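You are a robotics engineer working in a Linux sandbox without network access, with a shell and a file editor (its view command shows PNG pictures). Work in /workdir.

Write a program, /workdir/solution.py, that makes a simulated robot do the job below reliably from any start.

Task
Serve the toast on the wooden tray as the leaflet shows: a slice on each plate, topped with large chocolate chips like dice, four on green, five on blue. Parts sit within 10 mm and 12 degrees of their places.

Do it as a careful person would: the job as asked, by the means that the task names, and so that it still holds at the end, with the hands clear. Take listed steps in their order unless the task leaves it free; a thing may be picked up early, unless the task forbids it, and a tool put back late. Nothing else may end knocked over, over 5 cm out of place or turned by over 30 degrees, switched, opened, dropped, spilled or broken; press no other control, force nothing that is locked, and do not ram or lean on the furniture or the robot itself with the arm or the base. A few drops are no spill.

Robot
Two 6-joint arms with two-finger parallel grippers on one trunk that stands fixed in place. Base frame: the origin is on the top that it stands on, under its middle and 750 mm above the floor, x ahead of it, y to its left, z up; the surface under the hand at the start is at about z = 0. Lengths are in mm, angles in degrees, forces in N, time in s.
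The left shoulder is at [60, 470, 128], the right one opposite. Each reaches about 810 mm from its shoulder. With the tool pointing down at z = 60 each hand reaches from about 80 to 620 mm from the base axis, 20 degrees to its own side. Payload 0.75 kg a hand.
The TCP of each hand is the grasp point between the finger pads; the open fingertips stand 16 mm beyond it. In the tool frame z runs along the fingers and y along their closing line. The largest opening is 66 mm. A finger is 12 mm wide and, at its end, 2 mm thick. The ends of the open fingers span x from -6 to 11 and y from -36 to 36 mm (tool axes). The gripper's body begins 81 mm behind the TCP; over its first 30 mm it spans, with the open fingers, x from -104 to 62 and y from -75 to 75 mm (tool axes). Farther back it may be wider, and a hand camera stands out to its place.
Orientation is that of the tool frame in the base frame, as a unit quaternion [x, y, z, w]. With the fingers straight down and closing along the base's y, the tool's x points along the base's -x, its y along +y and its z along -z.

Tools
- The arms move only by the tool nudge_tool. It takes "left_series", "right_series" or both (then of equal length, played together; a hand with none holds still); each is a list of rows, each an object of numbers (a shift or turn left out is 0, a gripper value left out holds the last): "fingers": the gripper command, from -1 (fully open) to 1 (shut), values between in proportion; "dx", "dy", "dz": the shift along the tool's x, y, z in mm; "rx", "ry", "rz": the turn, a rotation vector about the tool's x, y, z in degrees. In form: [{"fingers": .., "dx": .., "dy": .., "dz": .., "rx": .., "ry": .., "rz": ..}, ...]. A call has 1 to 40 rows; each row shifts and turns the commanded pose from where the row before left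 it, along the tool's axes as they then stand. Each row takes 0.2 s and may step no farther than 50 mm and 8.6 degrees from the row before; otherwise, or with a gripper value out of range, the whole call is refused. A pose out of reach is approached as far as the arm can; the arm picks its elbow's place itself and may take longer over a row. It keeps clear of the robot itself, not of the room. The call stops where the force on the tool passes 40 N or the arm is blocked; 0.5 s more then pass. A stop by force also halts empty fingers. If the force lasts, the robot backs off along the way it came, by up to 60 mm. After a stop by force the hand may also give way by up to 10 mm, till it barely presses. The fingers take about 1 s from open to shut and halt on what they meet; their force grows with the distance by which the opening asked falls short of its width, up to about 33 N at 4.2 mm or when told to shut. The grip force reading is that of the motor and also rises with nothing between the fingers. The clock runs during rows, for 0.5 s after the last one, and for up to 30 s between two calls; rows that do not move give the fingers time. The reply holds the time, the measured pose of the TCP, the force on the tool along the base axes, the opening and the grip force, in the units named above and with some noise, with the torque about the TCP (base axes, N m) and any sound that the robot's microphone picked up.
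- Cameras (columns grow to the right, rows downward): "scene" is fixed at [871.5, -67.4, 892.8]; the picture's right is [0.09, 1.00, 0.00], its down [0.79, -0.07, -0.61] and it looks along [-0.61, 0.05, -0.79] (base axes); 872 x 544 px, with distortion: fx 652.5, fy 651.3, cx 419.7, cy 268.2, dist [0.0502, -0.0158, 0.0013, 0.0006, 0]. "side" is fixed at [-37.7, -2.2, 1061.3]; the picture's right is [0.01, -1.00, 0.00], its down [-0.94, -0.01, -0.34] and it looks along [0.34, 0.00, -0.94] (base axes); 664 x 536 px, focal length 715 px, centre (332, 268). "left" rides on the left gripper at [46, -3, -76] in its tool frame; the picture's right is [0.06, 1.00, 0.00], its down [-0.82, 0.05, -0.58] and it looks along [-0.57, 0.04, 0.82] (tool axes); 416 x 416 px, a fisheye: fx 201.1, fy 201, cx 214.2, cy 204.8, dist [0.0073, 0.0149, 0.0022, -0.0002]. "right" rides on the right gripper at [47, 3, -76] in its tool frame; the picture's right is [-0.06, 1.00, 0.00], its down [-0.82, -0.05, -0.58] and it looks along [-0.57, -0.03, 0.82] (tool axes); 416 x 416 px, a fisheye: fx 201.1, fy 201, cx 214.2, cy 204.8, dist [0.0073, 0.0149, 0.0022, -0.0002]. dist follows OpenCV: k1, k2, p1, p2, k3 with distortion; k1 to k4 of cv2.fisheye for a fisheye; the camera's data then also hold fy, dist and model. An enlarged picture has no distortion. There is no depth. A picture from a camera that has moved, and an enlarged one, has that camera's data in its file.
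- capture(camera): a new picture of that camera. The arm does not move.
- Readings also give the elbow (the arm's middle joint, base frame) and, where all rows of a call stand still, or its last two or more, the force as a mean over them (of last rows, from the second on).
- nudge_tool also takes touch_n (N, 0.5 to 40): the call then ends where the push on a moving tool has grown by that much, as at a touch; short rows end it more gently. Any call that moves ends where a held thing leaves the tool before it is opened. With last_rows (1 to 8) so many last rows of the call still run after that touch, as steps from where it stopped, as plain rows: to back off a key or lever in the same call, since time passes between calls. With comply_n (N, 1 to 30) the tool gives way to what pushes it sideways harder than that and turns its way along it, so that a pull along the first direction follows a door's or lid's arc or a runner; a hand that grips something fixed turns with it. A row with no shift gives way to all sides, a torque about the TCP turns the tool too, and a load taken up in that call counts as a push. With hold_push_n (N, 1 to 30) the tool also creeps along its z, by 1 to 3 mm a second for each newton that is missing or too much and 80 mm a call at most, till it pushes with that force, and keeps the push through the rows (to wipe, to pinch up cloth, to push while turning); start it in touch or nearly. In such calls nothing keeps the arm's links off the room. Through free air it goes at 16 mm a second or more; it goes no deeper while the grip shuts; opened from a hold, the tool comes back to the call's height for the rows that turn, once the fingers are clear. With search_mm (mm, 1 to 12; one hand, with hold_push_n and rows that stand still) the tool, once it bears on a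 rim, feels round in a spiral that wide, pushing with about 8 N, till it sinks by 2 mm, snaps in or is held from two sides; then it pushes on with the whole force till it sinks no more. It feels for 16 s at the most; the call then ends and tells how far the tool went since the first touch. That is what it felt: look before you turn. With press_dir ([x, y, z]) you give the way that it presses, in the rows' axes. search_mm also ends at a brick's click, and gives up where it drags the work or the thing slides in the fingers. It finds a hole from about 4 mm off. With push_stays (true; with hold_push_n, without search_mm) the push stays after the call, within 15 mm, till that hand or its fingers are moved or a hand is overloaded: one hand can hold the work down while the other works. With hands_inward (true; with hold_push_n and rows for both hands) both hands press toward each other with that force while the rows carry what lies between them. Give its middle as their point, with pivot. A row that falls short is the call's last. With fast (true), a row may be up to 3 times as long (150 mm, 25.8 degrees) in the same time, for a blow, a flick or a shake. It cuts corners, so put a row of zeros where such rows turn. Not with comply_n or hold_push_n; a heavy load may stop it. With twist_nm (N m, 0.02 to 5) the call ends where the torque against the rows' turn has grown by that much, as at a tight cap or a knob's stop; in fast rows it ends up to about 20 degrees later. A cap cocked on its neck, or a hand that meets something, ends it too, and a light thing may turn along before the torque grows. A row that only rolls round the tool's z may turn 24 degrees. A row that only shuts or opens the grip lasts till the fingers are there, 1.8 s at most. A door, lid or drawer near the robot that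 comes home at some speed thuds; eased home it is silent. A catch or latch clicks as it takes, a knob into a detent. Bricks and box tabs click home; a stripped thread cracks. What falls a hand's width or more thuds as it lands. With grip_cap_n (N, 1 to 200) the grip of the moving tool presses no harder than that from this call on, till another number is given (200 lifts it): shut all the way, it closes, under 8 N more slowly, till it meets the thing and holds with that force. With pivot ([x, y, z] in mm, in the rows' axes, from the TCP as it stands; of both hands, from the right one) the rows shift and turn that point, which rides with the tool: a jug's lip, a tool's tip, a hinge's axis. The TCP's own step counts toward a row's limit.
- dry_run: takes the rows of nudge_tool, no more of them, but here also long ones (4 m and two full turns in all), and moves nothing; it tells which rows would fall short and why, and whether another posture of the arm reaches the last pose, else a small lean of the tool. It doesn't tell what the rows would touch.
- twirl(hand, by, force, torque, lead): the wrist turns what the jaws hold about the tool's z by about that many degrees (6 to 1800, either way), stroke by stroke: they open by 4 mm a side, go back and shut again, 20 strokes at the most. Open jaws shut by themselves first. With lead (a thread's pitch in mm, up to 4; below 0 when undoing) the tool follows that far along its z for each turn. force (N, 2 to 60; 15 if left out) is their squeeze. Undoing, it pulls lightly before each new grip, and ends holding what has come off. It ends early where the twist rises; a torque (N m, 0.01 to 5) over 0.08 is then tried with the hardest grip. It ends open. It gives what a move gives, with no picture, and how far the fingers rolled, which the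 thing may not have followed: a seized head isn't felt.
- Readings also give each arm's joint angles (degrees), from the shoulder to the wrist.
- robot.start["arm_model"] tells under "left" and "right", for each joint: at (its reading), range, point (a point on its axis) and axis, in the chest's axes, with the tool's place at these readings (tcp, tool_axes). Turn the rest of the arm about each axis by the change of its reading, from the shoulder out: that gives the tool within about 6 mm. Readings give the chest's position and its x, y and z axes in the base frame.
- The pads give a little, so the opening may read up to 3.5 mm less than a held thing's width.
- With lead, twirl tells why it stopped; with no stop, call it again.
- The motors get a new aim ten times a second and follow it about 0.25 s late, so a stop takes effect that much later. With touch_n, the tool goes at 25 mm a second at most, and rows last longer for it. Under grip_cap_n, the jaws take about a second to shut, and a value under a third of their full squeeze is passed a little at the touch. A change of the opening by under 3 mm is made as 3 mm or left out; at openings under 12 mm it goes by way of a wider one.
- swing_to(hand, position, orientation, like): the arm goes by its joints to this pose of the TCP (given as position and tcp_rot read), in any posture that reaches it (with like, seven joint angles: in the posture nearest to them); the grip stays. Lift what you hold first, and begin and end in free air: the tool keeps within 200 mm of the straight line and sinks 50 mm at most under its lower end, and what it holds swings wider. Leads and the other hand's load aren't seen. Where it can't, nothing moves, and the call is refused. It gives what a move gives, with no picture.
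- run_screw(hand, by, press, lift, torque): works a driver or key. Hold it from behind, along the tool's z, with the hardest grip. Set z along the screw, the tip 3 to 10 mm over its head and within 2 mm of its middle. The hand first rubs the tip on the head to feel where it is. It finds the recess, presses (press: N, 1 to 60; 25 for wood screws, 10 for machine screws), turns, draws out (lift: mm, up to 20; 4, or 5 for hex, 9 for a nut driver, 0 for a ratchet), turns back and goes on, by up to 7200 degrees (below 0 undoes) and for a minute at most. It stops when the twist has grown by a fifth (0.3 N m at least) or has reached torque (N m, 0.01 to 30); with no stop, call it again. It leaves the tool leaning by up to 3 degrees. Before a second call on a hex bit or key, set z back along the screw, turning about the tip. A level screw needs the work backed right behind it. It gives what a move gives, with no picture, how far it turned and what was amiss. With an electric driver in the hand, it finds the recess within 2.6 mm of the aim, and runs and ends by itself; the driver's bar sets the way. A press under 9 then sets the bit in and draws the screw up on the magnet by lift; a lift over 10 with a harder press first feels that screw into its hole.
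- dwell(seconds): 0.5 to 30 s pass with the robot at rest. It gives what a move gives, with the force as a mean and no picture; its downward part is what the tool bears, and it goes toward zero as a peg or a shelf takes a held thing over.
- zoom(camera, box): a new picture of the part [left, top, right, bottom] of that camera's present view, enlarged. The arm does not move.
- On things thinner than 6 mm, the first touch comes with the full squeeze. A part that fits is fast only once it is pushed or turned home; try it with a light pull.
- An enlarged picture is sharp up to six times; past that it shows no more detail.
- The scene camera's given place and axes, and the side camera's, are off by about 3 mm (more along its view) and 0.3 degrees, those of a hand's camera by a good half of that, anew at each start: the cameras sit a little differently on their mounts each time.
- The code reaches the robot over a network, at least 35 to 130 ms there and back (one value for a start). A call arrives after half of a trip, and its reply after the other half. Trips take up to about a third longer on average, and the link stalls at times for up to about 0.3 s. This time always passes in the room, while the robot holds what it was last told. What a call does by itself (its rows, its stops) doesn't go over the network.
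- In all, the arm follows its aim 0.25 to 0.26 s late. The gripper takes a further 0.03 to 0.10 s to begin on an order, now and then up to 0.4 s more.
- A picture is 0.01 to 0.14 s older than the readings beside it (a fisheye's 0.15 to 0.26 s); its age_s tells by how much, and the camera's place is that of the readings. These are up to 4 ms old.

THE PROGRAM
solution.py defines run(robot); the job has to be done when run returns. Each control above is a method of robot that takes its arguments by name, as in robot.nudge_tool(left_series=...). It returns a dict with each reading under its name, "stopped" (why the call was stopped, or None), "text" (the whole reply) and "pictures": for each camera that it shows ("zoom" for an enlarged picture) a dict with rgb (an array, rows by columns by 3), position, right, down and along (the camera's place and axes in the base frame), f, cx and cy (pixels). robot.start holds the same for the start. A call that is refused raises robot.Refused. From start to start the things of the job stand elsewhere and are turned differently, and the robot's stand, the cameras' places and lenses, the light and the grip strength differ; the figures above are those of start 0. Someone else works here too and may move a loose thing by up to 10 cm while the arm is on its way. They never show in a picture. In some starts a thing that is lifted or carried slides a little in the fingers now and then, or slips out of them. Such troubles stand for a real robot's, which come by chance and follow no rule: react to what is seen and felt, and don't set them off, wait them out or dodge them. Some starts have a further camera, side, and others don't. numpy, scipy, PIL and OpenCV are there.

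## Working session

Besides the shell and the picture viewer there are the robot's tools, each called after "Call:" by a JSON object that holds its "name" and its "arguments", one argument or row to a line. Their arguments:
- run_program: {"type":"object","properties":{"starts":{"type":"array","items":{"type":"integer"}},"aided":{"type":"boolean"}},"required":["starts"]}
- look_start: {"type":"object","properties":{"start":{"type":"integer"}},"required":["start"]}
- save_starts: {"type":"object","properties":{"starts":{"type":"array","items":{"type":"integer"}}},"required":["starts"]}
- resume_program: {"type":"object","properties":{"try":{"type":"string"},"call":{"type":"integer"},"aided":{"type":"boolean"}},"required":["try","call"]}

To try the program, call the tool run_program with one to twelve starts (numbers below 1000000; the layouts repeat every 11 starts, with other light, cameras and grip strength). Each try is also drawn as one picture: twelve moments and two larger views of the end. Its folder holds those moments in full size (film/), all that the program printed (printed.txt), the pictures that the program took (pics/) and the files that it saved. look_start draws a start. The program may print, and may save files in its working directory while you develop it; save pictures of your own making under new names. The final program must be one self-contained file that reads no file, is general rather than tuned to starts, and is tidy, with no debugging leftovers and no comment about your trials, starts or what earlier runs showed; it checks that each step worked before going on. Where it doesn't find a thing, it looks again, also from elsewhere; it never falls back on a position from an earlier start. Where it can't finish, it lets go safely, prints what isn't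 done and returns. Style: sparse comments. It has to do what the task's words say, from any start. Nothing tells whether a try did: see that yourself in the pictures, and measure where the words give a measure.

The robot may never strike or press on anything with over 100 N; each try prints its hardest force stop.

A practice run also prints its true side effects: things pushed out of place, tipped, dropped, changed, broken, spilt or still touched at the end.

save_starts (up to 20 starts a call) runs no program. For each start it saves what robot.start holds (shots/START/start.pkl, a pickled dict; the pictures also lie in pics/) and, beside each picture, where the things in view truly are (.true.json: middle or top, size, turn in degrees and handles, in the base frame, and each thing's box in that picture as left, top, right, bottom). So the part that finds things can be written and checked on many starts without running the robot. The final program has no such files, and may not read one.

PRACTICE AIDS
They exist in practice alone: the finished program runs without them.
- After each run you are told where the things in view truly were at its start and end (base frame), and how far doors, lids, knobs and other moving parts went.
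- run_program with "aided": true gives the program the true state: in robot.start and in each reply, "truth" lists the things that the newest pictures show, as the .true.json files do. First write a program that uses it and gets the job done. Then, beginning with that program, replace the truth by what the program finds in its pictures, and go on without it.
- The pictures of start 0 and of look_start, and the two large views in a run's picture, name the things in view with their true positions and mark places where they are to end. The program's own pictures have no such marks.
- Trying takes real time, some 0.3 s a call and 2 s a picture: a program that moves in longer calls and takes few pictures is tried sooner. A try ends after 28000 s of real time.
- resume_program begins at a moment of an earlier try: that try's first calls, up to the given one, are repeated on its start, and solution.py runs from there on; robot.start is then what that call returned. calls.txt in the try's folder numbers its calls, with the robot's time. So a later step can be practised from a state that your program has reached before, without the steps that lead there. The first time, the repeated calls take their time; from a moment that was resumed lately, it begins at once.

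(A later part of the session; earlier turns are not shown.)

```bash
cd /workdir && cat src/30_*.py src/50_*.py
```

```text
# Pictures

def silhouette(points, step):
    """Points along the outline of a convex body as seen from the origin, and their tangents."""
    rays = unit(points)
    axis = unit(rays.mean(0))
    for _ in range(60):
        worst = np.argmin(rays @ axis)
        if rays[worst] @ axis > 0.15:
            break
        axis = unit(axis + 0.1 * rays[worst])
    across = unit(np.cross(axis, np.eye(3)[np.argmin(abs(axis))]))
    flat = np.c_[rays @ across, rays @ np.cross(axis, across)]
    flat /= np.maximum(rays @ axis, 0.02)[:, None]
    order = cv2.convexHull(np.float32(1000 * flat), returnPoints=False)[:, 0]
    corners = points[np.r_[order, order[0]]]
    sides = np.diff(corners, axis=0)
    ends = np.r_[0, np.cumsum(norm(sides))]
    along = np.arange(step / 2, ends[-1], step)
    side = np.searchsorted(ends, along) - 1
    tangents = unit(sides)[side]
    return corners[side] + tangents * (along - ends[side])[:, None], tangents


def sample(image, pixels):
    pixels = np.float32(pixels)
    return cv2.remap(image, pixels[..., 0], pixels[..., 1], cv2.INTER_LINEAR)


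def camera_pose(picture):
    u, _, v = np.linalg.svd(np.c_[picture['right'], picture['down'], picture['along']])
    pose = move(*picture['position'])
    pose[:3, :3] = u @ v
    return pose


class Camera(Frame):
    def __init__(self, belief, name, pose, sigma, arm=None):
        super().__init__(belief, pose, sigma, arm)
        self.name = name
        self.white = None


class View:
    """A picture as colour maps that shadows change little."""

    def __init__(self, camera, picture):
        self.camera = camera
        self.lens = picture
        rgb = cv2.GaussianBlur(np.float32(picture['rgb']), (0, 0), 0.7)
        log = np.log(rgb + 8)
        green = log[..., 1] - (log[..., 0] + log[..., 2]) / 2
        warm = (log[..., 0] - log[..., 2]) / 2
        self.bright = rgb.max(2)
        if camera.white is None:
            table = (self.bright > 90) & (abs(green) < 0.1) & (abs(warm) < 0.25)
            camera.white = [np.median(c[table]) if table.any() else 0 for c in (green, warm)]
        self.green = green - np.float32(camera.white[0])
        self.warm = warm - np.float32(camera.white[1])
        self.glaze = self.green - np.maximum(self.warm, self.warm / 4)
        self.inside = np.zeros(self.bright.shape, np.uint8)
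        self.inside[2:-2, 2:-2] = 1
        if picture.get('model') == 'fisheye':
            rows, columns = np.indices(self.bright.shape)
            far = np.hypot(columns - picture['cx'], rows - picture['cy']) > 1.07 * picture['f']
            self.inside[far] = 0

    def colour(self, name):
        """About 1 on a thing of that colour and 0 around it."""
        if name == 'glaze':
            return np.clip(self.glaze, -0.1, 0.2) / 0.1
        if name == 'yellow':
            return np.clip(self.warm, 0, 0.7) / 0.5
        if name == 'toast':
            return np.clip(2 * self.warm - self.green, -0.3, 1.2) / 0.4
        if name == 'dark':
            return 1 - np.minimum(self.bright, 200) / 100
        return np.clip(self.warm, -0.1, 0.45) / 0.3

    def evidence(self, name):
        """From -1 where the colour is not that one to 1 where it is."""
        if name == 'glaze':
            level = (self.glaze - 0.05) / 0.04
        elif name == 'yellow':
            level = np.minimum((self.green - 0.11) / 0.05, (self.warm - 0.2) / 0.1)
        elif name == 'toast':
            level = (2 * self.warm - self.green - 0.12) / 0.12
        elif name == 'print':
            level = (cv2.morphologyEx(self.warm, cv2.MORPH_CLOSE, np.ones((9, 9))) - 0.21) / 0.07
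        else:
            level = (self.warm - 0.17) / 0.08
        return np.clip(level, -1, 1)

    def pixels(self, points):
        lens = self.lens
        k = lens.get('dist')
        if lens.get('model') == 'fisheye':
            r = np.hypot(points[:, 0], points[:, 1]) + 1e-9
            t = np.arctan2(r, points[:, 2])
            t *= np.polyval([k[3], k[2], k[1], k[0], 1], t * t)
            flat = points[:, :2] * (t / r)[:, None]
        else:
            flat = np.clip(points[:, :2] / np.maximum(points[:, 2:], 1), -5, 5)
            if k is not None:
                a, b = flat.T
                r = np.minimum(a * a + b * b, 2)
                gain = np.polyval([k[4], k[1], k[0], 1], r) + 2 * (k[2] * b + k[3] * a)
                flat = flat * gain[:, None] + r[:, None] * [k[3], k[2]]
        return flat * [lens['f'], lens.get('fy', lens['f'])] + [lens['cx'], lens['cy']]

    def cover(self, bodies, margin):
        """The pixels on convex bodies, which are given in the camera's frame."""
        mask = np.zeros_like(self.inside)
        for body in bodies:
            if unit(body)[:, 2].max() > 0.1:
                outline = np.int32(np.round(self.pixels(silhouette(body, 4)[0])))
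                cv2.fillPoly(mask, [outline], 1)
                if margin:
                    cv2.polylines(mask, [outline], True, 1, 2 * margin)
        return mask

    def outline(self, hulls, pose):
        """Outline points in the thing's frame, with their pixels and outward normals."""
        bodies = [apply(pose, hull) for hull in hulls]
        parts = []
        for body in bodies:
            points, tangents = silhouette(body, 1.0)
            pixels = self.pixels(points)
            steps = self.pixels(points + tangents) - pixels
            keep = np.diff(np.floor(np.cumsum(norm(steps)) / 3), prepend=0) > 0
            others = [other for other in bodies if other is not body]
            free = self.inside > self.cover(others, 2)
            keep &= sample(np.float32(free), pixels[None])[0] > 0.99
            parts.append((points[keep], pixels[keep], unit(steps[keep])[:, ::-1] * [1, -1]))
        points, pixels, normals = map(np.vstack, zip(*parts))
        return apply(inv(pose), points), pixels, normals


def find_edges(colour, usable, pixels, normals, reach):
    """How far along each normal the colour falls off; NaN where it does not."""
    offsets = np.arange(-reach - 4, reach + 4.1, 0.5)
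    lines = pixels[:, None] + offsets[:, None] * normals[:, None]
    taps = np.arange(-6, 7)
    kernel = -np.sign(taps) if reach > 4 else -taps * np.exp(-taps ** 2 / 10)
    kernel = np.float32(kernel / kernel[kernel > 0].sum())[None]
    fall = cv2.filter2D(sample(colour, lines), -1, kernel, borderType=cv2.BORDER_REPLICATE)
    clear = cv2.erode(sample(usable, lines), np.ones((1, 9))) > 0.99
    score = np.minimum(fall, 1.5) * (1 - 0.3 * abs(offsets) / reach)
    score[~clear | (abs(offsets) > reach)] = 0
    rows = np.arange(len(pixels))
    best = np.clip(score.argmax(1), 4, len(offsets) - 5)
    found = score[rows, best] > 0.35
    best += np.argmax([fall[rows, best + d] for d in range(-3, 4)], 0) - 3
    a, b, c = (fall[rows, best + d] for d in (-1, 0, 1))
    peak = offsets[best] + np.clip((a - c) / np.minimum(a - 2 * b + c, -1e-6), -2, 2) / 4
    return np.where(found, peak, np.nan), clear[:, len(offsets) // 2]


# Support is the share of the visible outline that edges bear out; count is its length in points.
Fit = collections.namedtuple('Fit', 'pose information support count')


def fit_outline(view, thing, pose, spread, usable):
    """Fit a thing's pose in the camera's frame to the edges in the picture."""
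    hulls, colour = thing.shapes(), view.colour(thing.colour)
    prior = np.linalg.inv(spread)
    shift, reach = np.zeros(6), None
    for last in range(14, -1, -1):
        points, pixels, normals = view.outline(hulls, pose @ twist(shift))
        if len(points) < 12:
            return Fit(pose, None, 0.0, 0)

        def across(v):
            return ((view.pixels(apply(pose @ twist(v), points)) - pixels) * normals).sum(1)

        slope = linearise(across, shift, range(6 - thing.symmetric))[1]
        if reach is None:
            sigma = np.sqrt(((slope @ spread) * slope).sum(1))
            reach = np.clip(np.round(2.5 * np.percentile(sigma, 80)), 5, 45)
        edges, visible = find_edges(colour, usable, pixels, normals, reach)
        found = ~np.isnan(edges)
        edges, slope = edges[found], slope[found]
        scale, step = max(reach / 4, 0.7), np.zeros(6)
        for width in (3, 2, 1.4, 1, 1):
            weight = 1 / (1 + ((edges - slope @ step) / (width * scale)) ** 2) ** 2
            weight /= scale ** 2 * max(2, weight.sum() / 60)
            information = slope.T @ (slope * weight[:, None])
            step = np.linalg.solve(information + prior, slope.T @ (weight * edges) - prior @ shift)
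        shift = shift + step
        if reach <= 3 and (abs(slope @ step) < 0.5).all():
            break
        if last < 6 or (abs(slope @ step) < reach / 3).all():
            reach = max(3, np.floor(reach * 0.6))
    common = slope.T @ weight
    information -= np.outer(common, common) / (weight.sum() + 1 / 0.3 ** 2)
    size = norm(np.vstack(hulls)).max()
    floor = np.diag(np.square([0.3] * 3 + [np.degrees(0.4 / size)] * 3))
    information = np.linalg.solve(np.eye(6) + information @ floor, information)
    support = (abs(edges - slope @ step) < 1.6).sum() / max(visible.sum(), 1)
    return Fit(pose @ twist(shift), information, support, visible.sum())


def search(thing, views, usable, near, reach):
    """The level pose within reach of another whose marks fit the views' colours best."""
    cell, rim, height = 5.0, 45, near[2, 3]
    spans = np.broadcast_to(reach, 2) + rim * cell
    xs, ys = (np.arange(c - span, c + span, cell) for c, span in zip(near[:2, 3], spans))
    plane = grid(xs, ys, [height])
    maps = [np.dstack([v.evidence(thing.colour) * u, u]) for v, u in zip(views, usable)]

    @functools.cache
    def layer(level):
        total = 0
        for view, image in zip(views, maps):
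            points = apply(inv(view.camera.at()), plane + [0, 0, level])
            total = total + sample(image, view.pixels(points).reshape(len(xs), len(ys), 2))
        return total[..., 0] / np.maximum(total[..., 1], 1)

    def agreement(marks):
        cells, levels = np.int32(np.round(marks[:, :2] / cell)), np.round(marks[:, 2])
        size, total = abs(cells).max(), 0
        for level in np.unique(levels):
            kernel = np.zeros((2 * size + 1,) * 2, np.float32)
            np.add.at(kernel, tuple(cells[levels == level].T + size), 1 / len(marks))
            total = total + cv2.filter2D(layer(level), -1, kernel)
        return total[rim:-rim, rim:-rim]

    best, pose = -np.inf, None
    for yaw in np.add(thing.yaws, bearing(near[:, 0])):
        score = np.min([sign * agreement(apply(Rz(yaw), m)) for m, sign in thing.template()], 0)
        if score.max() > best:
            i, j = np.unravel_index(score.argmax(), score.shape)
            best, pose = score.max(), move(xs[i + rim], ys[j + rim], height) @ Rz(yaw)
    return pose, best


def dark_spots(shade):
    """The middles of chip-sized dark spots in a map of log brightness with 1 mm cells."""
    shade = np.pad(shade, 14, 'edge')
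    core = cv2.getStructuringElement(cv2.MORPH_ELLIPSE, (15, 15))
    inner = cv2.filter2D(shade, -1, core / core.sum())
    smooth = cv2.blur(shade, (3, 3))
    steps = np.int32(np.round(ring(13, 0, 12)[:, :2]))
    around = np.sort([np.roll(smooth, step, (0, 1)) for step in steps], 0)[3]
    darkest = inner == cv2.erode(inner, core)
    spots = []
    for cell in np.argwhere((darkest & (around - inner > 0.45))[14:-14, 14:-14]) + 14:
        i, j = cell
        dark = shade[i - 11:i + 12, j - 11:j + 12] < (around[i, j] + inner[i, j]) / 2
        offsets = np.argwhere(dark) - 11
        spot = cell - 14 + offsets[norm(offsets) <= 11].mean(0)
        if all(norm(spot - other) > 10 for other in spots):
            spots.append(spot)
    return spots


# What is where

class Scene:
    def __init__(self, robot):
        self.robot = robot
        self.belief = belief = Belief()
        self.left, self.right = self.arms = [Arm(robot, belief, s) for s in ('left', 'right')]
        self.fixed = [Camera(belief, name, camera_pose(picture), [2, 2, 4, .25, .25, .25])
                      for name, picture in robot.start['pictures'].items()
                      if name in ('scene', 'side')]
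        self.tray = Tray(belief, 'tray')
        self.plates = {name: Plate(belief, name + ' plate') for name in PLATE_PLACES}
        self.dish = Dish(belief, 'dish')
        self.leaflet = Leaflet(belief, 'leaflet')
        self.rack = Rack(belief, 'rack')
        self.rack.slices = [Slice(belief, 'slice') for _ in SLICE_IN_RACK]
        for toast, pose in zip(self.rack.slices, SLICE_IN_RACK):
            toast.put(pose, np.zeros(6), self.rack)
        self.things = [self.tray, self.dish, *self.plates.values(), self.leaflet, self.rack,
                       *self.rack.slices]
        self.table = Table(belief, 'table')
        self.chip = Chip(belief, 'chip')

    def other(self, arm):
        return self.left if arm is self.right else self.right

    def present(self):
        return [t for t in self.things if t.known or t.parent is self.rack and self.rack.known]

    def view(self, camera):
        time.sleep(0.25)
        picture = self.robot.capture(camera=camera.name)['pictures'][camera.name]
        if camera.parent:
            camera.parent.adopt(camera_pose(picture) @ inv(camera.parent.mount))
        return View(camera, picture)

    def robot_mask(self, view, margin=3):
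        into = inv(view.camera.at())
        bodies = []
        for arm in self.arms:
            if arm is view.camera.parent:
                fingers = finger_pair(arm.opening, (0, 88)) + [grid((-30, 30), (-75, 75), (-81, -70))]
                bodies += [apply(into @ arm.at(), body) for body in fingers]
            else:
                bodies += [apply(into @ T, grid(*zip(*box))) for T, box in arm.boxes()]
        return view.cover(bodies, margin)

    def unhidden(self, view, hidden_by):
        into = inv(view.camera.at())
        bodies = [apply(into @ t.at(), hull) for t in hidden_by for hull in t.shapes()]
        return view.inside > (view.cover(bodies, 4) | self.robot_mask(view))

    def usable(self, view, hidden_by):
        return np.float32(self.unhidden(view, hidden_by) & (view.bright > 35))

    def over(self, thing):
        return [t for t in self.things if t.known and t is not thing
                and (t.held(), t.rank) >= (thing.held(), thing.rank)]

    def beside(self, thing):
        return [t for t in self.things
                if t.known and t is not thing and not isinstance(t, thing.lies_on)]

    def sight_fingers(self, view):
        """The fingertips tell how the camera sits on its mount."""
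        arm = view.camera.parent
        tips = Thing(self.belief, 'fingertips')
        tips.hulls, tips.colour = finger_pair(arm.opening, (0, 60)), 'dark'
        tips.put(arm.at(), np.zeros(6), arm)
        into = inv(view.camera.at()) @ arm.at()
        roots = view.cover([apply(into, f) for f in finger_pair(arm.opening, (50, 88))], 10)
        self.measure(view, tips, np.float32(view.inside > roots))

    def measure(self, view, thing, usable=None):
        """Fit a thing's outline: True if it is borne out, False if not, None if out of sight."""
        belief, camera = self.belief, view.camera
        states = camera.states() | thing.states()

        def miss(x):
            return untwist(inv(pose) @ inv(camera.at(x)) @ thing.at(x))

        pose = inv(camera.at()) @ thing.at()
        spread = belief.spread(miss, states)[1] + np.diag(np.square([2, 2, 2, .7, .7, .7]))
        if usable is None:
            usable = self.usable(view, self.over(thing))
        fit = fit_outline(view, thing, pose, spread, usable)
        if fit.count < 25:
            return None
        if fit.support < 0.85 and not thing.held():
            fit = self.refit_if_moved(view, thing, fit, spread, usable)
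        if fit.support < 0.55:
            return False if fit.support < 0.35 else None
        pose = fit.pose
        if belief.surprise(miss, states, fit.information) > 30:
            belief.loosen(thing.index, np.full(6, 10) if thing.held() else thing.play)
        belief.fuse(miss, states, fit.information)
        if isinstance(thing, Plate):
            pixels = view.pixels(apply(pose, thing.marks[::10]))[None]
            hues = sample(view.green + view.warm, pixels)[sample(usable, pixels) > 0.99]
            thing.hues += hues.tolist()
        return True

    def refit_if_moved(self, view, thing, fit, spread, usable):
        free = self.usable(view, self.beside(thing))
        pose, score = search(thing, [view], [free], thing.at(), 50 if thing.parent else 130)
        if score < 0.3:
            return fit
        other = fit_outline(view, thing, inv(view.camera.at()) @ pose,
                            spread + np.diag(np.square(thing.play / 2)), usable)
        better = other.support * other.count > max(40, 1.1 * fit.support * fit.count)
        if not better or other.support < max(0.75, fit.support + 0.12):
            return fit
        thing.put(pose, thing.play, thing.parent)
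        return other

    def find(self, thing, views):
        """Search the views for a thing, anywhere on the table."""
        if thing is self.leaflet:
            views = [v for v in views if v.camera.at()[0, 3] < self.tray.at()[0, 3] + 100]
        usable = [self.usable(view, self.beside(thing)) for view in views]
        height = 5 * thing.handled - thing.hulls[0][:, 2].min()
        middle = move(290, 0, height) @ Rz(bearing(thing.at()[:, 0]))
        pose, score = search(thing, views, usable, middle, (390, 560))
        if score < 0.45:
            return False
        thing.put(pose, thing.play + ASKEW * thing.handled)
        thing.known = thing is self.leaflet or any([self.measure(view, thing) for view in views])
        return thing.known

    def chips_in(self, view, surface):
        """The chips that a view shows on a surface, and a test of what it shows at all."""
        outline = surface.hulls[0]
        low, high = outline.min(0)[:2] - 12, outline.max(0)[:2] + 12
        axes = *map(np.arange, low, high), [surface.floor + 4]
        points = apply(inv(view.camera.at()) @ surface.at(), grid(*axes))
        pixels = view.pixels(points).reshape(len(axes[0]), -1, 2)
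        tall = [t for t in self.over(surface) if t.held() or t.rank >= Rack.rank]
        shown = np.uint8(sample(np.float32(self.unhidden(view, tall)), pixels) > 0.99)
        shown = cv2.erode(shown, cv2.getStructuringElement(cv2.MORPH_ELLIPSE, (15, 15)))
        on_top = [t.corners(inv(surface.at()) @ t.at()) for t in self.over(surface) if not t.held()]

        def in_sight(chip):
            return within(outline, chip) and shown[tuple(np.int32(chip[:2] - low))]

        spots = dark_spots(np.log(sample(view.bright, pixels) + 8))
        found = filter(in_sight, (np.r_[low + spot, surface.floor] for spot in spots))
        return [chip for chip in found if not any(within(t, chip) for t in on_top)], in_sight

    def sight_chips(self, view, surface):
        found, in_sight = self.chips_in(view, surface)
        surface.chips = found + [chip for chip in surface.chips if not in_sight(chip)
                                 and all(norm(chip - other) > 15 for other in found)]

    def sight_strays(self, views, surface):
        """From afar, a chip counts only if most of the views that show its place agree."""
        sightings = [self.chips_in(view, surface) for view in views]
        spots = [chip for found, _ in sightings for chip in found]
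        surface.chips = []
        for spot in spots:
            same = [other for other in spots if norm(other - spot) < 12]
            chances = sum(bool(in_sight(spot)) for _, in_sight in sightings)
            if len(same) > max(1, chances / 2) and all(norm(spot - c) > 15 for c in surface.chips):
                surface.chips.append(np.mean(same, 0))

    def look(self, camera):
        view = self.view(camera)
        seen = {t: self.measure(view, t) for t in self.things if t.known and t is not self.leaflet}
        return view, seen
```

```bash
cd /workdir && cat src/60_*.py src/65_*.py dev/hooks.py dev/talk.py dev/ed.py
```

```text
# Ways through the room

GROUND, KEEP_OUT = 'ground', 'keep out'
FIXTURES = [(GROUND, solid(move(z=-500), (2000, 2000, 500))),
            ('stand', solid(move(z=50), (50, 50, 50), 50)),
            ('stand', solid(move(-20, 0, 500), (50, 32, 500), 30))]
FIXTURES += [(kind, solid(move(60, y, z), (r, r, z), r)) for y in (-470, 470) for kind, r, z in
             (('shoulder', 100, 10), ('shoulder', 75, 85), (KEEP_OUT, 130, 12), (KEEP_OUT, 100, 90))]
FIXTURES += [('wall', solid(move(y=y), (2000, 100, 2000))) for y in (-705, 780)]
SAFE_GAP = 8.0


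class Room:
    """The room as an arm meets it. Its fingers and its load may touch what is named."""

    def __init__(self, scene, arm, opening, touching=(), without=(), load=None):
        self.arm = arm
        items = list(FIXTURES)
        for thing in scene.present():
            if thing.parent is not arm and thing not in without:
                items += [(thing, (thing.at() @ T, half, r)) for T, half, r in thing.solids]
        if scene.tray.known:
            items.append((GROUND, solid(scene.tray.at(), (170, 90, TRAY_FLOOR))))
        for T, (low, high) in scene.other(arm).boxes():
            items.append(('arm', solid(T @ move(*np.add(low, high) / 2),
                                       np.subtract(high, low) / 2 + 20)))
        self.into = np.array([inv(s[0]) for _, s in items])
        self.radius = np.array([[s[2]] for _, s in items])
        self.core = np.array([s[1] for _, s in items]) - self.radius * [1, 1, 0]
        load = np.zeros((0, 3)) if load is None else load
        fingers = np.vstack(finger_pair(opening, (0, 7, 14, 21, 28, 36, 45, 60, 75)))
        self.points = np.vstack([load, fingers, HAND_POINTS])
        self.allowance = np.zeros((len(items), len(self.points) + sum(map(len, LINK_POINTS))))
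        self.allowance[:, len(load):len(load) + len(fingers)] = SAFE_GAP - 1
        self.allowance[[owner in touching for owner, _ in items], :len(load) + len(fingers)] = 1e3
        self.allowance[[owner == KEEP_OUT for owner, _ in items], :len(load)] = 1e3

    def distances(self, points):
        local = points @ self.into[:, :3, :3].transpose(0, 2, 1) + self.into[:, None, :3, 3]
        x, y, z = (abs(local) - self.core[:, None]).transpose(2, 0, 1)

        def corner(a, b):
            return np.hypot(np.maximum(a, 0), np.maximum(b, 0)) + np.minimum(np.maximum(a, b), 0)

        return corner(corner(x, y) - self.radius, z)

    def clearance(self, q):
        upper, fore, tool = self.arm.links(q)
        points = np.vstack([apply(tool, self.points), apply(upper, LINK_POINTS[0]),
                            apply(fore, LINK_POINTS[1])])
        return (self.distances(points) + self.allowance).min()

    def ease(self, *poses):
        """From 0 where a pose cannot be taken to 1 where hand and joints have room to spare."""
        angles = [self.arm.joints(pose) for pose in poses]
        bend = min(map(joint_room, angles))
        if bend <= 0:
            return 0.0
        gap = max(0, min(map(self.clearance, angles)) - SAFE_GAP)
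        return (1 - math.exp(-bend / 10)) * (1 - math.exp(-gap / 8))

    def sweep(self, start, end, step):
        """About the shoulder, changing height, reach and lean evenly."""
        arm = self.arm
        a, b = (bearing((pose - arm.base)[:3, 3]) for pose in (start, end))
        first, last = (Rz(-c) @ inv(arm.base) @ pose for c, pose in ((a, start), (b, end)))
        shift, spin = last[:3, 3] - first[:3, 3], untwist(inv(first) @ last)[3:]
        arc = np.radians(b - a) * norm(first[:2, 3] + last[:2, 3]) / 2
        count = 1 + int(max(np.hypot(arc, norm(shift)), 5 * (norm(spin) + abs(b - a))) / step)
        return [arm.joints(arm.base @ Rz(a + t * (b - a)) @ move(*t * shift) @ first
                           @ twist(np.r_[0, 0, 0, t * spin])) for t in eased(count)]

    def unwind(self, start, end, step):
        a, b = self.arm.joints(start), self.arm.joints(end)
        count = 1 + int(norm((b - a) * [9, 7, 7, 5, 5, 5]) / step)
        return [a + t * (b - a) for t in eased(count)]

    def detour(self, via, start, end, step):
        return self.unwind(start, via, step) + self.unwind(via, end, step)

    def route(self, start, end, step):
        """The lowest clear way: up, across and down."""
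        arm = self.arm
        ends = [arm.joints(start), arm.joints(end)]
        gaps = [min(SAFE_GAP, self.clearance(q) - 1) for q in ends]
        bend = min(0, *map(joint_room, ends)) - 3
        ways = list(itertools.product((0, 70, 110, 160, 220, 280, 340), (self.sweep, self.unwind)))
        for height, q, roll, fold in itertools.product((0, 140), ends, ends, (-20, 10, -50)):
            via = arm.links(np.r_[q[0], fold, 70 - fold, roll[3:]])[2]
            ways.append((height, functools.partial(self.detour, via)))
        best, most = None, -12
        for height, across in ways:
            a, b = (move(z=max(0, height - pose[2, 3])) @ pose for pose in (start, end))
            legs = [arm.line(start, a, step), across(a, b, step), arm.line(b, end, step)]
            path = sum(legs, [])
            jump = abs(np.diff(ends[:1] + path, axis=0)).max()
            if min(map(joint_room, path)) < bend or jump > 25:
                continue
            spare = min(gain * (self.clearance(q) - gap) for leg, gap, gain in
                        zip(legs, (gaps[0], 20, gaps[1]), (3, 1, 3)) for q in leg)
            if spare >= 0:
                return path
            if spare > most:
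                best, most = path, spare
        return best


def joint_room(q):
    return min((q - JOINT_LOW).min(), (JOINT_HIGH - q).min())


# Grips: tool poses in the frame of what is gripped

RIM_OPENING = 18.0
PUSH_OPENING = 34.0
CHIP_OPENING = 25.0
LAYING_CREEP = 8.0
SOFT_OPENINGS = [SLICE_THICKNESS - 0.6 - 0.3 * step for step in range(9)]


def aimed(position, heading, lean=0.0, roll=0.0):
    """A tool pose that points down, leaning toward a heading."""
    return move(*position) @ Rz(heading) @ Ry(180 - lean) @ Rz(roll)


def up(pose, height):
    return move(z=height) @ pose


def back(pose, distance):
    return pose @ move(z=-distance)


def about(point, spin):
    return move(*point) @ twist(np.r_[0, 0, 0, spin]) @ move(*-point)


def rim_grip(roll):
    """One finger under a plate's rim and one on it."""
    return aimed((-PLATE_RADIUS, 0, PLATE_RIM), 0, 45) @ move(-4.5, 0, 14) @ Rz(roll) @ move(*-TIP)


def chip_grip(lean):
    return aimed((0, 0, lean / 24), 0, lean) @ move(-lean / 8) @ move(*-TIP)


def to_edge(way):
    """A pose in a slice's frame, moved along its y to the slice's edge."""
    steps = [way @ move(y=r) for r in np.arange(0, 70, 0.5)]
    return [pose for pose in steps if within(SLICE_OUTLINE, pose[:, 3])][-1]


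def face_grip(side, roll):
    """A finger on each face of a slice, coming from its round end (side 0) or from beside it."""
    return to_edge(move(y=15) @ Rz(-side)) @ move(y=-22) @ Rx(90) @ Rz(roll) @ move(*-TIP)


def edge_touch(side, lean, roll):
    """Both fingertips, set PUSH_OPENING apart, against one edge of a slice."""
    way = move(y=-6) @ Rz(side)
    a, b = (to_edge(way @ move(x=s * PUSH_OPENING / 2))[:3, 3] for s in (-1, 1))
    outward = unit(np.cross([0, 0, 1], b - a))
    return aimed((a + b) / 2 + 8 * outward + [0, 0, 1], bearing(-outward), lean, roll) @ move(*-TIP)


def laying(grip, slope):
    """Tool poses that lay a slice down at the origin.

    It is stood on its far edge. The open lower finger then lets the near edge down, turned so
    steep that it does not drag the slice as it leaves.
    """
    edges = np.array([(1.0, 0, 0), (-1, 0, 0), (0, 1, 0), (0, -1, 0)])
    near = edges[np.argmin(edges @ grip[:3, 2])]
    axis, under = np.cross(near, [0, 0, 1]), [0, 0, -SLICE_THICKNESS / 2]
    tip = apply(grip, TIP) * [1, 1, 0]
    foot = near * (SLICE_OUTLINE @ near[:2]).min() + under
    edge = to_edge(move(*tip) @ Rz(bearing(near) - 90))[:3, 3]
    opened = up(grip, (FULLY_OPEN - SLICE_THICKNESS) / 2)

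    def propping(angle, steepness, overlap):
        return (about(foot, angle * axis) @ about(edge + under, (steepness - angle) * axis)
                @ move(*edge - tip - overlap * near) @ opened)

    lowered = propping(4, 66, 1)
    poses = [about(foot, slope * axis) @ grip, propping(slope - 18, 62, 16), lowered,
             move(*14 * near + [0, 0, 9]) @ lowered]
    return [move(*-LAYING_CREEP * near) @ pose for pose in poses]


# ---- development hooks
import faulthandler, pickle, traceback
np.set_printoptions(precision=1, suppress=True, linewidth=220)
_plain_run = run
class _Recorder:
    def __init__(s, robot):
        s.robot, s.start, s.Refused, s.log, s.truth, s.t, s.n = robot, robot.start, robot.Refused, [], robot.start.get('truth'), 0, 0
    def __getattr__(s, name):
        def call(**kw):
            if len(s.log) > 2500: raise RuntimeError('too many calls')
            try: r = getattr(s.robot, name)(**kw)
            except s.robot.Refused as e:
                print('REFUSED', name, e); s.log.append((name, kw, e.args)); raise
            d = {k: v for k, v in r.items() if k != 'pictures'}
            d['pictures'] = {c: {k: v for k, v in p.items() if k != 'rgb'} for c, p in (r.get('pictures') or {}).items()}
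            s.log.append((name, kw, d)); s.t = r.get('time_s', s.t)
            if d['pictures']: s.truth = r.get('truth'); s.n += 1
            else: s.last = r
            if r.get('stopped'): print('STOPPED', len(s.log), r['stopped'])
            for line in r['text'].split('\n'):
                if 'sound' in line.lower() or 'heard' in line.lower(): print('SOUND', len(s.log), line)
            return r
        return call
def true_of(robot, key, near):
    c = [t for t in (robot.truth or []) if key in t['name']]
    return min(c, key=lambda t: norm(np.array(t['centre']) - near)) if c else None
def tell(scene, thing, note=''):
    T = thing.at(); c = apply(T, (thing.hulls[0].min(0) + thing.hulls[0].max(0)) / 2); t = true_of(scene.robot, {'rack': 'stand'}.get(thing.name, thing.name), c)
    s = f'[{len(scene.robot.log)} p{scene.robot.n} {scene.robot.t:.0f}s] {note} {thing.name} {c} yaw {bearing(T[:, 0]):.0f} tilt {tilt(T):.0f}'
    if t: s += f" | true {t['centre']} yaw {t['yaw']} tilt {t['tilt']} z {t['foot_top_z']}"
    print(s)
def run(robot):
    faulthandler.dump_traceback_later(2400, exit=True)
    rec = _Recorder(robot)
    try: _plain_run(rec)
    except Exception as e: print('CRASH', repr(e), [f'{f.name}:{f.lineno}' for f in traceback.extract_tb(e.__traceback__)[-5:]])
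    finally:
        faulthandler.cancel_dump_traceback_later()
        print('calls', len(rec.log), 'pics', rec.n, 'time', rec.t)
        if 'JOB' not in globals():
            with open('log.pkl', 'wb') as f: pickle.dump(dict(start=robot.start, log=rec.log), f)


SPY = 1
_diag = open('diag.txt' if 'JOB' not in globals() else '/tmp/diag.txt', 'w')
def note(*a, **k): print(*a, **k, file=_diag, flush=True)


def _wrap(cls, name, before=None, after=None):
    f = getattr(cls, name)
    def g(s, *a, **k):
        if before: before(s, *a, **k)
        r = f(s, *a, **k)
        if after: after(s, r, *a, **k)
        return r
    setattr(cls, name, g)
def _at(s): return f'[{len(s.robot.log)} p{s.robot.n}]'
def _true(s, key, name, spot=(0, 0)):
    place = s.plate_place(name); tr = true_of(s.robot, 'tray', np.zeros(3)); t = true_of(s.robot, key, apply(place, (*spot, 15)))
    if not tr or not t: return ''
    yaw = tr['yaw'] + 180 * (abs(wrap(tr['yaw'] - bearing(place[:, 0]))) > 90)
    p = apply(inv(move(*tr['centre'][:2]) @ Rz(yaw) @ move(PLATE_PLACES[name] + spot[0], spot[1])), t['centre'])
    return f"T {p[:2]} z{t['foot_top_z'][0]:.0f}-{t['foot_top_z'][1]:.0f} y{wrap(t['yaw'] - yaw):.0f} t{t['tilt']}"
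def _looked(s, r, cam):
    bad = [t.name for t, v in r[1].items() if v is False and not t.held()]
    if bad: note(_at(s), cam.name, 'misses', bad)
_wrap(Scene, 'look', after=_looked)
_wrap(Scene, 'refit_if_moved', after=lambda s, r, v, t, fit, *a: r is not fit and note(_at(s), 'refit', t.name, f'{fit.support:.2f}->{r.support:.2f}'))
_wrap(Hands, 'pinch', after=lambda s, r, arm, t, *a, **k: note(f'{arm.side[0]} op {arm.opening}/{arm.squeeze}', end=' '))
_wrap(Hands, 'carry', after=lambda s, r, arm, p: note(f'-> {arm.opening}/{arm.squeeze} h{wrap(bearing(arm.at()[:, 2]) - bearing(s.plate_place("blue")[:, 0])):.0f} l{180 - tilt(arm.at()):.0f}', end=' '))
_wrap(Job, 'set_plate', after=lambda s, r, n: note(_at(s), n, (inv(s.plate_place(n)) @ s.plates[n].at())[:3, 3], _true(s, n, n)))
_wrap(Job, 'set_slice', after=lambda s, r, n: note(_at(s), 'slice', untwist(inv(up(s.plate_place(n), SLICE_ON_PLATE)) @ s.served[n].at()), _true(s, 'slice', n, (0, 2.7))))
def _chip(s, r, n, spot):
    c = min(s.served[n].chips, key=lambda c: norm(c - s.chip_place(n, spot)), default=np.zeros(3))
    note(_at(s), 'chip', f'm{s.chip_miss(n, spot):.2f}', apply(inv(s.plate_place(n)) @ s.served[n].at(), c)[:2] - spot, _true(s, 'chip', n, spot))
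_wrap(Job, 'set_chip', after=_chip)

_lay = Job.lay_slice
def _lay_slice(s, name):
    arm = s.served[name].parent; order = arm.order; out = []
    def spy(rows, **k):
        r = order(rows, **k)
        if arm.at()[2, 3] < 150 and norm((arm.at() - s.slice_place(name))[:2, 3]) < 90:
            s.robot.capture(camera='scene'); P = s.slice_place(name)[:3, 3]; H = Rz(-bearing(arm.at()[:, 2]))
            H = Rz(-bearing(s.slice_place(name)[:, 0]) - 90 * round((bearing(arm.at()[:, 2]) - bearing(s.slice_place(name)[:, 0])) / 90))
            t, p = true_of(s.robot, 'slice', P), true_of(s.robot, name, P)
            if t and p: out.append(f"   {arm.opening:.0f} tip {apply(H, apply(arm.at(), TIP) - P).round()} c {apply(H, t['centre'] - P).round()} t{min(t['tilt'], 180 - t['tilt'])} foot {t['foot_top_z'][0]} pl {apply(H, p['centre'] - P)[:2].round()}")
        return r
    arm.order = spy
    try: _lay(s, name)
    finally: del arm.order; note('\n' + '\n'.join(out))
if SPY: Job.lay_slice = _lay_slice
def sub(f,a,b):
    f=[g for g in __import__('glob').glob('/workdir/src/*.py') if f in g][0] if '/' not in f else f
    s=open(f).read(); assert s.count(a)==1,(f,s.count(a),a); open(f,'w').write(s.replace(a,b))
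def between(f,a,b,new):
    f=[g for g in __import__('glob').glob('/workdir/src/*.py') if f in g][0]; s=open(f).read()
    assert s.count(a)==1,(s.count(a),a)
    i=s.index(a); j=s.index(b,i) if b else len(s); open(f,'w').write(s[:i]+new+s[j:])
```

```bash
cd /workdir && for s in 0 4 7; do echo "== $s"; cat runs/026_start$s/diag.txt | cut -c1-170 | head -48; done; cat dev/mock.py dev/m1.py
```

```text
== 0
l op 5.2/33.0 -> 3.2/33.3 h171 l45 [49 p17] green [1.3 2.5 0.4] T [1.3 3.1] z5-24 y-139 t0
r op 4.8/32.4 -> 2.8/33.1 h-50 l45 [81 p24] blue [-0.4 -0.8  0.3] T [-0.6 -1.2] z5-24 y-131 t0
l op 11.6/1.9 -> 11.6/2.3 h179 l52 
   12 tip [  2. -12.  74.] c [21.  0. 64.] t38 foot 55.0 pl [ 3. -0.]
   12 tip [  4. -15.  43.] c [23. -3. 32.] t37 foot 22.0 pl [ 3. -0.]
   12 tip [  6. -15.  39.] c [24. -3. 29.] t37 foot 19.0 pl [ 3. -0.]
   22 tip [  6. -14.  39.] c [23. -5. 25.] t38 foot 12.0 pl [ 3. -0.]
   66 tip [  7. -14.  38.] c [15. -5. 15.] t21 foot 13.0 pl [ 3. -0.]
   66 tip [ 10. -16.  25.] c [17. -6. 14.] t19 foot 15.0 pl [ 3. -0.]
   66 tip [ -1. -13.  12.] c [ 9. -6.  8.] t10 foot 15.0 pl [ 3. -0.]
   66 tip [-18. -15.  21.] c [-2. -8.  1.] t1 foot 15.0 pl [ 3. -0.]
   66 tip [-18. -15.  42.] c [-2. -8.  1.] t1 foot 15.0 pl [ 3. -0.]
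   66 tip [ 5.  1. 87.] c [ 8. -2.  1.] t1 foot 15.0 pl [0. 3.]
[120 p40] slice [ 6.6  7.9  0.7  2.6 -0.3 -1.7] T [6.6 8. ] z15-31 y178 t179
[131 p42] slice [ 6.9  3.7  1.8  0.8 -1.7  3.3] T [6.9 3.5] z15-31 y-177 t179
[142 p44] slice [ 4.5  3.6  1.3  2.7 -0.8  1.3] T [4.7 3.3] z15-31 y-179 t179
[149 p46] left misses ['slice']
l op 11.6/2.0 -> 11.6/2.1 h-1 l53 
   12 tip [ 7. 13. 74.] c [25. -0. 66.] t36 foot 58.0 pl [-4. -1.]
   12 tip [ 7. 15. 48.] c [20.  0. 39.] t36 foot 30.0 pl [-3. -1.]
   12 tip [ 6. 15. 40.] c [18.  1. 31.] t36 foot 22.0 pl [-3. -1.]
   22 tip [ 6. 14. 39.] c [18.  3. 25.] t38 foot 12.0 pl [-2. -2.]
   66 tip [ 5. 14. 37.] c [ 9.  3. 14.] t20 foot 14.0 pl [-2. -2.]
   66 tip [ 9. 17. 23.] c [12.  6. 14.] t18 foot 16.0 pl [-2. -2.]
   66 tip [-2. 15. 14.] c [5. 5. 9.] t12 foot 15.0 pl [-2. -2.]
   66 tip [-15.  14.  21.] c [-1.  5.  1.] t1 foot 16.0 pl [-2. -2.]
   66 tip [-16.  15.  43.] c [-1.  5.  1.] t1 foot 16.0 pl [-2. -2.]
   66 tip [22. -4. 82.] c [5. 1. 1.] t1 foot 16.0 pl [-2.  2.]
[185 p60] slice [ 0.7  4.3  1.   1.6  0.2 -0.4] T [2.  2.6] z16-30 y-1 t1
r op 16.0/7.6 -> 16.0/7.6 h-141 l12 [216 p64] chip m0.23 [3.8 2.2] T [2.6 2.5] z29-41 y-31 t1
r op 16.4/6.6 -> 16.4/5.8 h-143 l0 [236 p67] chip m0.29 [2.8 4.6] T [3.6 6.4] z30-42 y113 t1
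r op 16.4/6.3 -> 16.4/6.2 h-157 l24 [259 p70] chip m0.39 [2.8 7.8] T [2.1 7.1] z28-40 y-61 t1
[270 p72] slice [ 3.7  3.8  1.4  0.3 -1.   2.1] T [4.7 3.3] z16-30 y-178 t179
r op 15.0/6.4 -> 15.0/7.2 h-140 l12 [293 p75] chip m0.08 [3.3 2.3] T [4.4 0.8] z29-41 y-140 t1
r op 14.6/7.1 -> 14.6/7.0 h-125 l0 [315 p78] chip m0.19 [2.3 2.3] T [2.8 1.8] z29-41 y-171 t1
r op 16.0/7.5 -> 16.0/8.0 h1 l0 [340 p81] chip m0.41 [4.4 3.6] T [5.1 4. ] z29-41 y143 t1
r op 15.6/6.5 -> 15.6/7.2 h-121 l0 [362 p84] chip m0.30 [3.4 1.1] T [5.4 0.7] z30-41 y61 t1
r op 16.6/3.6 -> 16.4/5.9 h-60 l1 [386 p87] chip m0.25 [2.4 3.9] T [2.7 4. ] z29-40 y96 t1
r op 14.8/4.5 -> 14.8/3.2 h-52 l0 [407 p90] chip m0.36 [2.3 6.7] T [3.9 5.6] z29-40 y35 t1
== 4
l op 5.9/24.3 -> 3.4/23.6 h171 l45 [48 p17] green [-1.8  3.1  0.1] T [-1.8  2.4] z5-24 y23 t0
r op 5.4/24.1 -> 3.1/23.8 h-50 l45 [77 p24] blue [-10.    6.    0.3] T [-10.7   6.9] z5-24 y103 t0
l op 5.6/23.9 -> 3.4/23.9 h50 l45 [104 p31] blue [3.6 2.2 0.1] T [2.5 1.5] z5-24 y103 t0
r op 11.7/1.6 -> 11.7/1.7 h-162 l55 
   12 tip [  6. -27. 110.] c [ 22. -15.  98.] t60 foot 63.0 pl [1. 0.]
   12 tip [  7. -18.  80.] c [21. -6. 66.] t37 foot 57.0 pl [1. 0.]
   12 tip [  7. -17.  46.] c [21. -2. 36.] t37 foot 26.0 pl [1. 0.]
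   12 tip [  6. -18.  40.] c [21. -3. 30.] t37 foot 20.0 pl [1. 0.]
   22 tip [  6. -18.  39.] c [19. -3. 25.] t38 foot 13.0 pl [1. 0.]
   66 tip [  6. -18.  39.] c [12. -4. 15.] t21 foot 13.0 pl [1. 0.]
   66 tip [  1. -13.  19.] c [ 8. -2.  8.] t11 foot 14.0 pl [1. 0.]
   64 tip [ 10. -23.  15.] c [17. -5. 10.] t9 foot 16.0 pl [ 1. -3.]
   65 tip [-11. -24.  15.] c [-3. -3. 10.] t8 foot 16.0 pl [-20.  -3.]
   66 tip [-12. -32.  31.] c [-1. -8. 13.] t16 foot 14.0 pl [-15.  -4.]
   66 tip [  4. -15.  88.] c [ -6. -11.   1.] t2 foot 15.0 pl [-15.  -4.]
   66 tip [-7.  0. 92.] c [ -6. -11.   1.] t2 foot 15.0 pl [-15.  -4.]
[146 p49] slice [ 5.3 11.2  2.3  1.6  1.2  6.8] T [ 5.2 10.7] z15-31 y7 t2
== 7
l op 5.9/28.2 -> 3.3/28.6 h-131 l45 [46 p17] green [-1.6 -0.2  0.5] T [-0.6  1.5] z5-24 y173 t0
r op 5.0/27.9 -> 3.3/27.8 h39 l45 [77 p24] blue [-0.7  3.9 -0.1] T [-1.9  3.3] z5-24 y150 t0
[84 p26] right misses ['rack']
r op 6.9/28.4 [93 p27] right misses ['rack']
-> 3.3/27.9 h130 l45 [104 p31] blue [-3.4  0.4 -0. ] T [-2.5 -0.8] z5-24 y150 t0
l op 11.6/1.3 -> 11.6/2.4 h-109 l54 
   12 tip [-5.  5. 90.] c [20.  1. 70.] t37 foot 53.0 pl [ 1. -2.]
   12 tip [-4.  8. 61.] c [21. -1. 44.] t37 foot 27.0 pl [ 1. -2.]
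   12 tip [-4.  6. 54.] c [21. -2. 37.] t37 foot 20.0 pl [ 1. -2.]
   22 tip [-4.  6. 54.] c [19. -2. 34.] t35 foot 18.0 pl [ 1. -2.]
   66 tip [-5.  7. 52.] c [10. -2. 24.] t23 foot 18.0 pl [ 1. -2.]
   66 tip [-6.  4. 30.] c [10. -2. 20.] t18 foot 18.0 pl [ 2. -2.]
   66 tip [-16.   5.  14.] c [ 6. -2. 10.] t7 foot 18.0 pl [ 2. -2.]
   66 tip [-32.   8.  23.] c [-10.  -0.  13.] t13 foot 16.0 pl [ 2. -2.]
   66 tip [-32.   8.  47.] c [-5. -3.  2.] t1 foot 16.0 pl [ 2. -2.]
   66 tip [-7. 19. 83.] c [ 3. -5.  2.] t1 foot 16.0 pl [2. 2.]
[142 p47] slice [-1.   5.   2.2  0.5 -0.2  2. ] T [-1.2  4.7] z16-30 y-178 t179
l op 11.6/2.0 -> 11.6/1.9 h-90 l53 
   12 tip [-7.  2. 88.] c [17.  3. 71.] t37 foot 53.0 pl [ 3. -3.]
   12 tip [-4.  0. 61.] c [21. -1. 43.] t38 foot 25.0 pl [ 3. -3.]
   12 tip [-3. -1. 53.] c [23. -2. 36.] t38 foot 18.0 pl [ 4. -3.]
   21 tip [-4. -2. 51.] c [20. -2. 33.] t34 foot 18.0 pl [ 4. -3.]
   66 tip [-4. -1. 51.] c [12. -2. 24.] t23 foot 18.0 pl [ 4. -3.]
   66 tip [-6. -3. 31.] c [10. -2. 22.] t20 foot 17.0 pl [ 4. -3.]
   66 tip [-15.  -1.  16.] c [ 1. -2. 15.] t15 foot 16.0 pl [ 4. -3.]
   66 tip [-33.  -2.  21.] c [-11.  -3.  13.] t13 foot 16.0 pl [ 4. -3.]
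   66 tip [-34.  -2.  44.] c [-8. -2.  2.] t1 foot 15.0 pl [ 4. -3.]
   66 tip [ 3.  3. 88.] c [-8. -2.  2.] t1 foot 15.0 pl [ 4. -3.]
[180 p63] slice [-2.9  8.3  3.9  1.8 -0.2  2.4] T [-1.5  6.7] z15-31 y1 t1
[192 p65] slice [-0.2  0.1  4.7  1.7  0.7  2.3] T [ 0.3 -1.2] z16-31 y2 t1
r op 15.5/4.7 -> 15.5/4.1 h-163 l0 [221 p69] chip m0.05 [-0.6  2.1] T [-1.8  4. ] z29-41 y-145 t1
r op 16.5/3.9 -> 16.2/4.4 h81 l0 [243 p72] chip m0.34 [-4.5  2.8] T [-4.7  4.7] z29-41 y-9 t1
r op 16.2/5.7 -> 16.2/5.3 h103 l0 [264 p75] chip m0.20 [-0.9  3.6] T [-2.4  5.7] z29-40 y165 t1
r op 15.5/6.8 -> 15.5/6.5 h86 l1 [286 p78] chip m0.08 [-0.8  2.4] T [-1.9  3.7] z29-40 y100 t1
r op 16.2/5.7 -> 16.2/5.7 h67 l13 [310 p81] chip m0.33 [0.5 3. ] T [-0.   4.5] z29-41 y38 t1
r op 16.5/4.1 -> 16.5/3.9 h67 l13 [330 p84] chip m0.20 [0.4 0.8] T [-1.  5.] z29-41 y7 t1
r op 15.8/4.7 -> 15.8/5.0 h81 l24 [354 p87] chip m0.18 [-2.7 -0. ] T [-3.6  2.8] z30-41 y-126 t1
r op 16.2/6.1 -> 16.2/5.6 h69 l0 [375 p90] chip m0.10 [-0.7 -0.9] T [-1.9  0.6] z29-40 y-40 t1
r op 15.2/4.5 -> 15.2/4.4 h132 l0 [400 p94] chip m0.19 [-2.8  0.4] T [-2.8  1.5] z29-40 y-102 t1
"""kinematic mock: perfect beliefs, no pictures"""
exec(open('/workdir/dev/load.py').read())
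def _follow(a,path,opening=None,**k):
    a.q=np.array(path[-1]); a.weight=a.torques(a.q); a.rows+=len(path)
    if opening is not None: a.opening=opening
    m=min(map(joint_room,path))
    if m<-5: print('   joint limit',a.side,round(m),a.q)
def _fingers(a,opening,force=None): a.opening=opening or {200:3,5:9}.get(force,14); a.squeeze=3
Arm.hold=lambda a:3; Arm.follow=_follow; Arm.fingers=_fingers; Arm.sync=lambda a:None; Arm.rows=0
Scene.look=lambda s,c:(None,{t:True for t in s.things})
LAY=[((255,17,22),(122,290),(201,-276),(373,320,-109),(482,-259),(473,85)),((281,12,83),(158,305),(148,-307),(377,327,-94),(531,-251),(473,142)),((287,28,177),(172,271),(150,-197),(400,239,-90),(497,-375),(538,-11)),((260,-45,4),(208,301),(278,-294),(426,239,-122),(478,-271),(545,60)),((273,-42,-170),(206,325),(242,-360),(424,167,-104),(457,-321),(522,0)),((269,9,-15),(179,287),(166,-261),(438,263,-106),(439,-389),(520,-14)),((274,-12,1),(163,277),(263,-298),(457,202,-94),(481,-380),(537,-28)),((286,20,174),(214,306),(147,-254),(403,265,-84),(448,-286),(527,82)),((245,0,-90),(18,178),(123,-274),(360,281,-94),(362,-290),(476,28)),((242,9,90),(222,350),(62,-269),(398,302,-85),(379,-348),(480,25)),((266,-14,21),(173,266),(243,-429),(433,266,-107),(501,-343),(535,15))]
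def world(n):
    j=Job(Shot(n)); L=LAY[n%11]
    for th,c,dy in zip((j.tray,j.plates['green'],j.plates['blue'],j.rack,j.dish,j.leaflet),L,(0,0,0,90,0,0)):
        th.put(move(*c[:2])@Rz((c+(0,))[2]+dy),np.zeros(6)); th.known=True
    for a in j.arms:
        (x,y,z),h,l=REST; a.follow([a.joints(aimed((x,y*a.sign,z),h,l))])
    return j
Arm.order=Arm.send=lambda *a,**k:None
exec(open('/workdir/dev/mock.py').read())
def _chips(s,view,surface):
    if surface is s.dish and not hasattr(s,'filled'):
        s.filled=1; surface.chips=[np.r_[47*np.cos(a),47*np.sin(a),4.2] for a in np.arange(7)*2*np.pi/7]+[np.r_[17,0,4.2],np.r_[-17,0,4.2]]
    if isinstance(surface,Slice) and s.chip.rest[2,3]>5 and not s.chip.held():
        p=apply(inv(surface.at())@s.chip.rest,TIP); p[2]=6; surface.chips.append(p)
Scene.sight_chips=_chips; Scene.sight_fingers=lambda s,v:None; Scene.view=lambda s,c:None; Hands.survey=lambda s:None
_c=Hands.carry
def carry(s,arm,places):
    r=_c(s,arm,places); p=[o for o in places if o.terms is r][0]
    print(f'{arm.side[0]}:{arm.load.name[:5]} {p.ease:.2f}', r if isinstance(r,tuple) else f'{180-tilt(r):.0f}',end=' | '); return r
Hands.carry=carry
for n in (map(int,sys.argv[1:]) if sys.argv[1:] else range(11)):
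    j=world(n); t0=time.time(); j.plates['green'].hues=[1]; j.plates['blue'].hues=[0]
    try: j.serve()
    except Trouble as e: print('FAIL',e)
    print(f'\n== {n} end {j.end} rows {j.left.rows+j.right.rows} {time.time()-t0:.1f}s')
```

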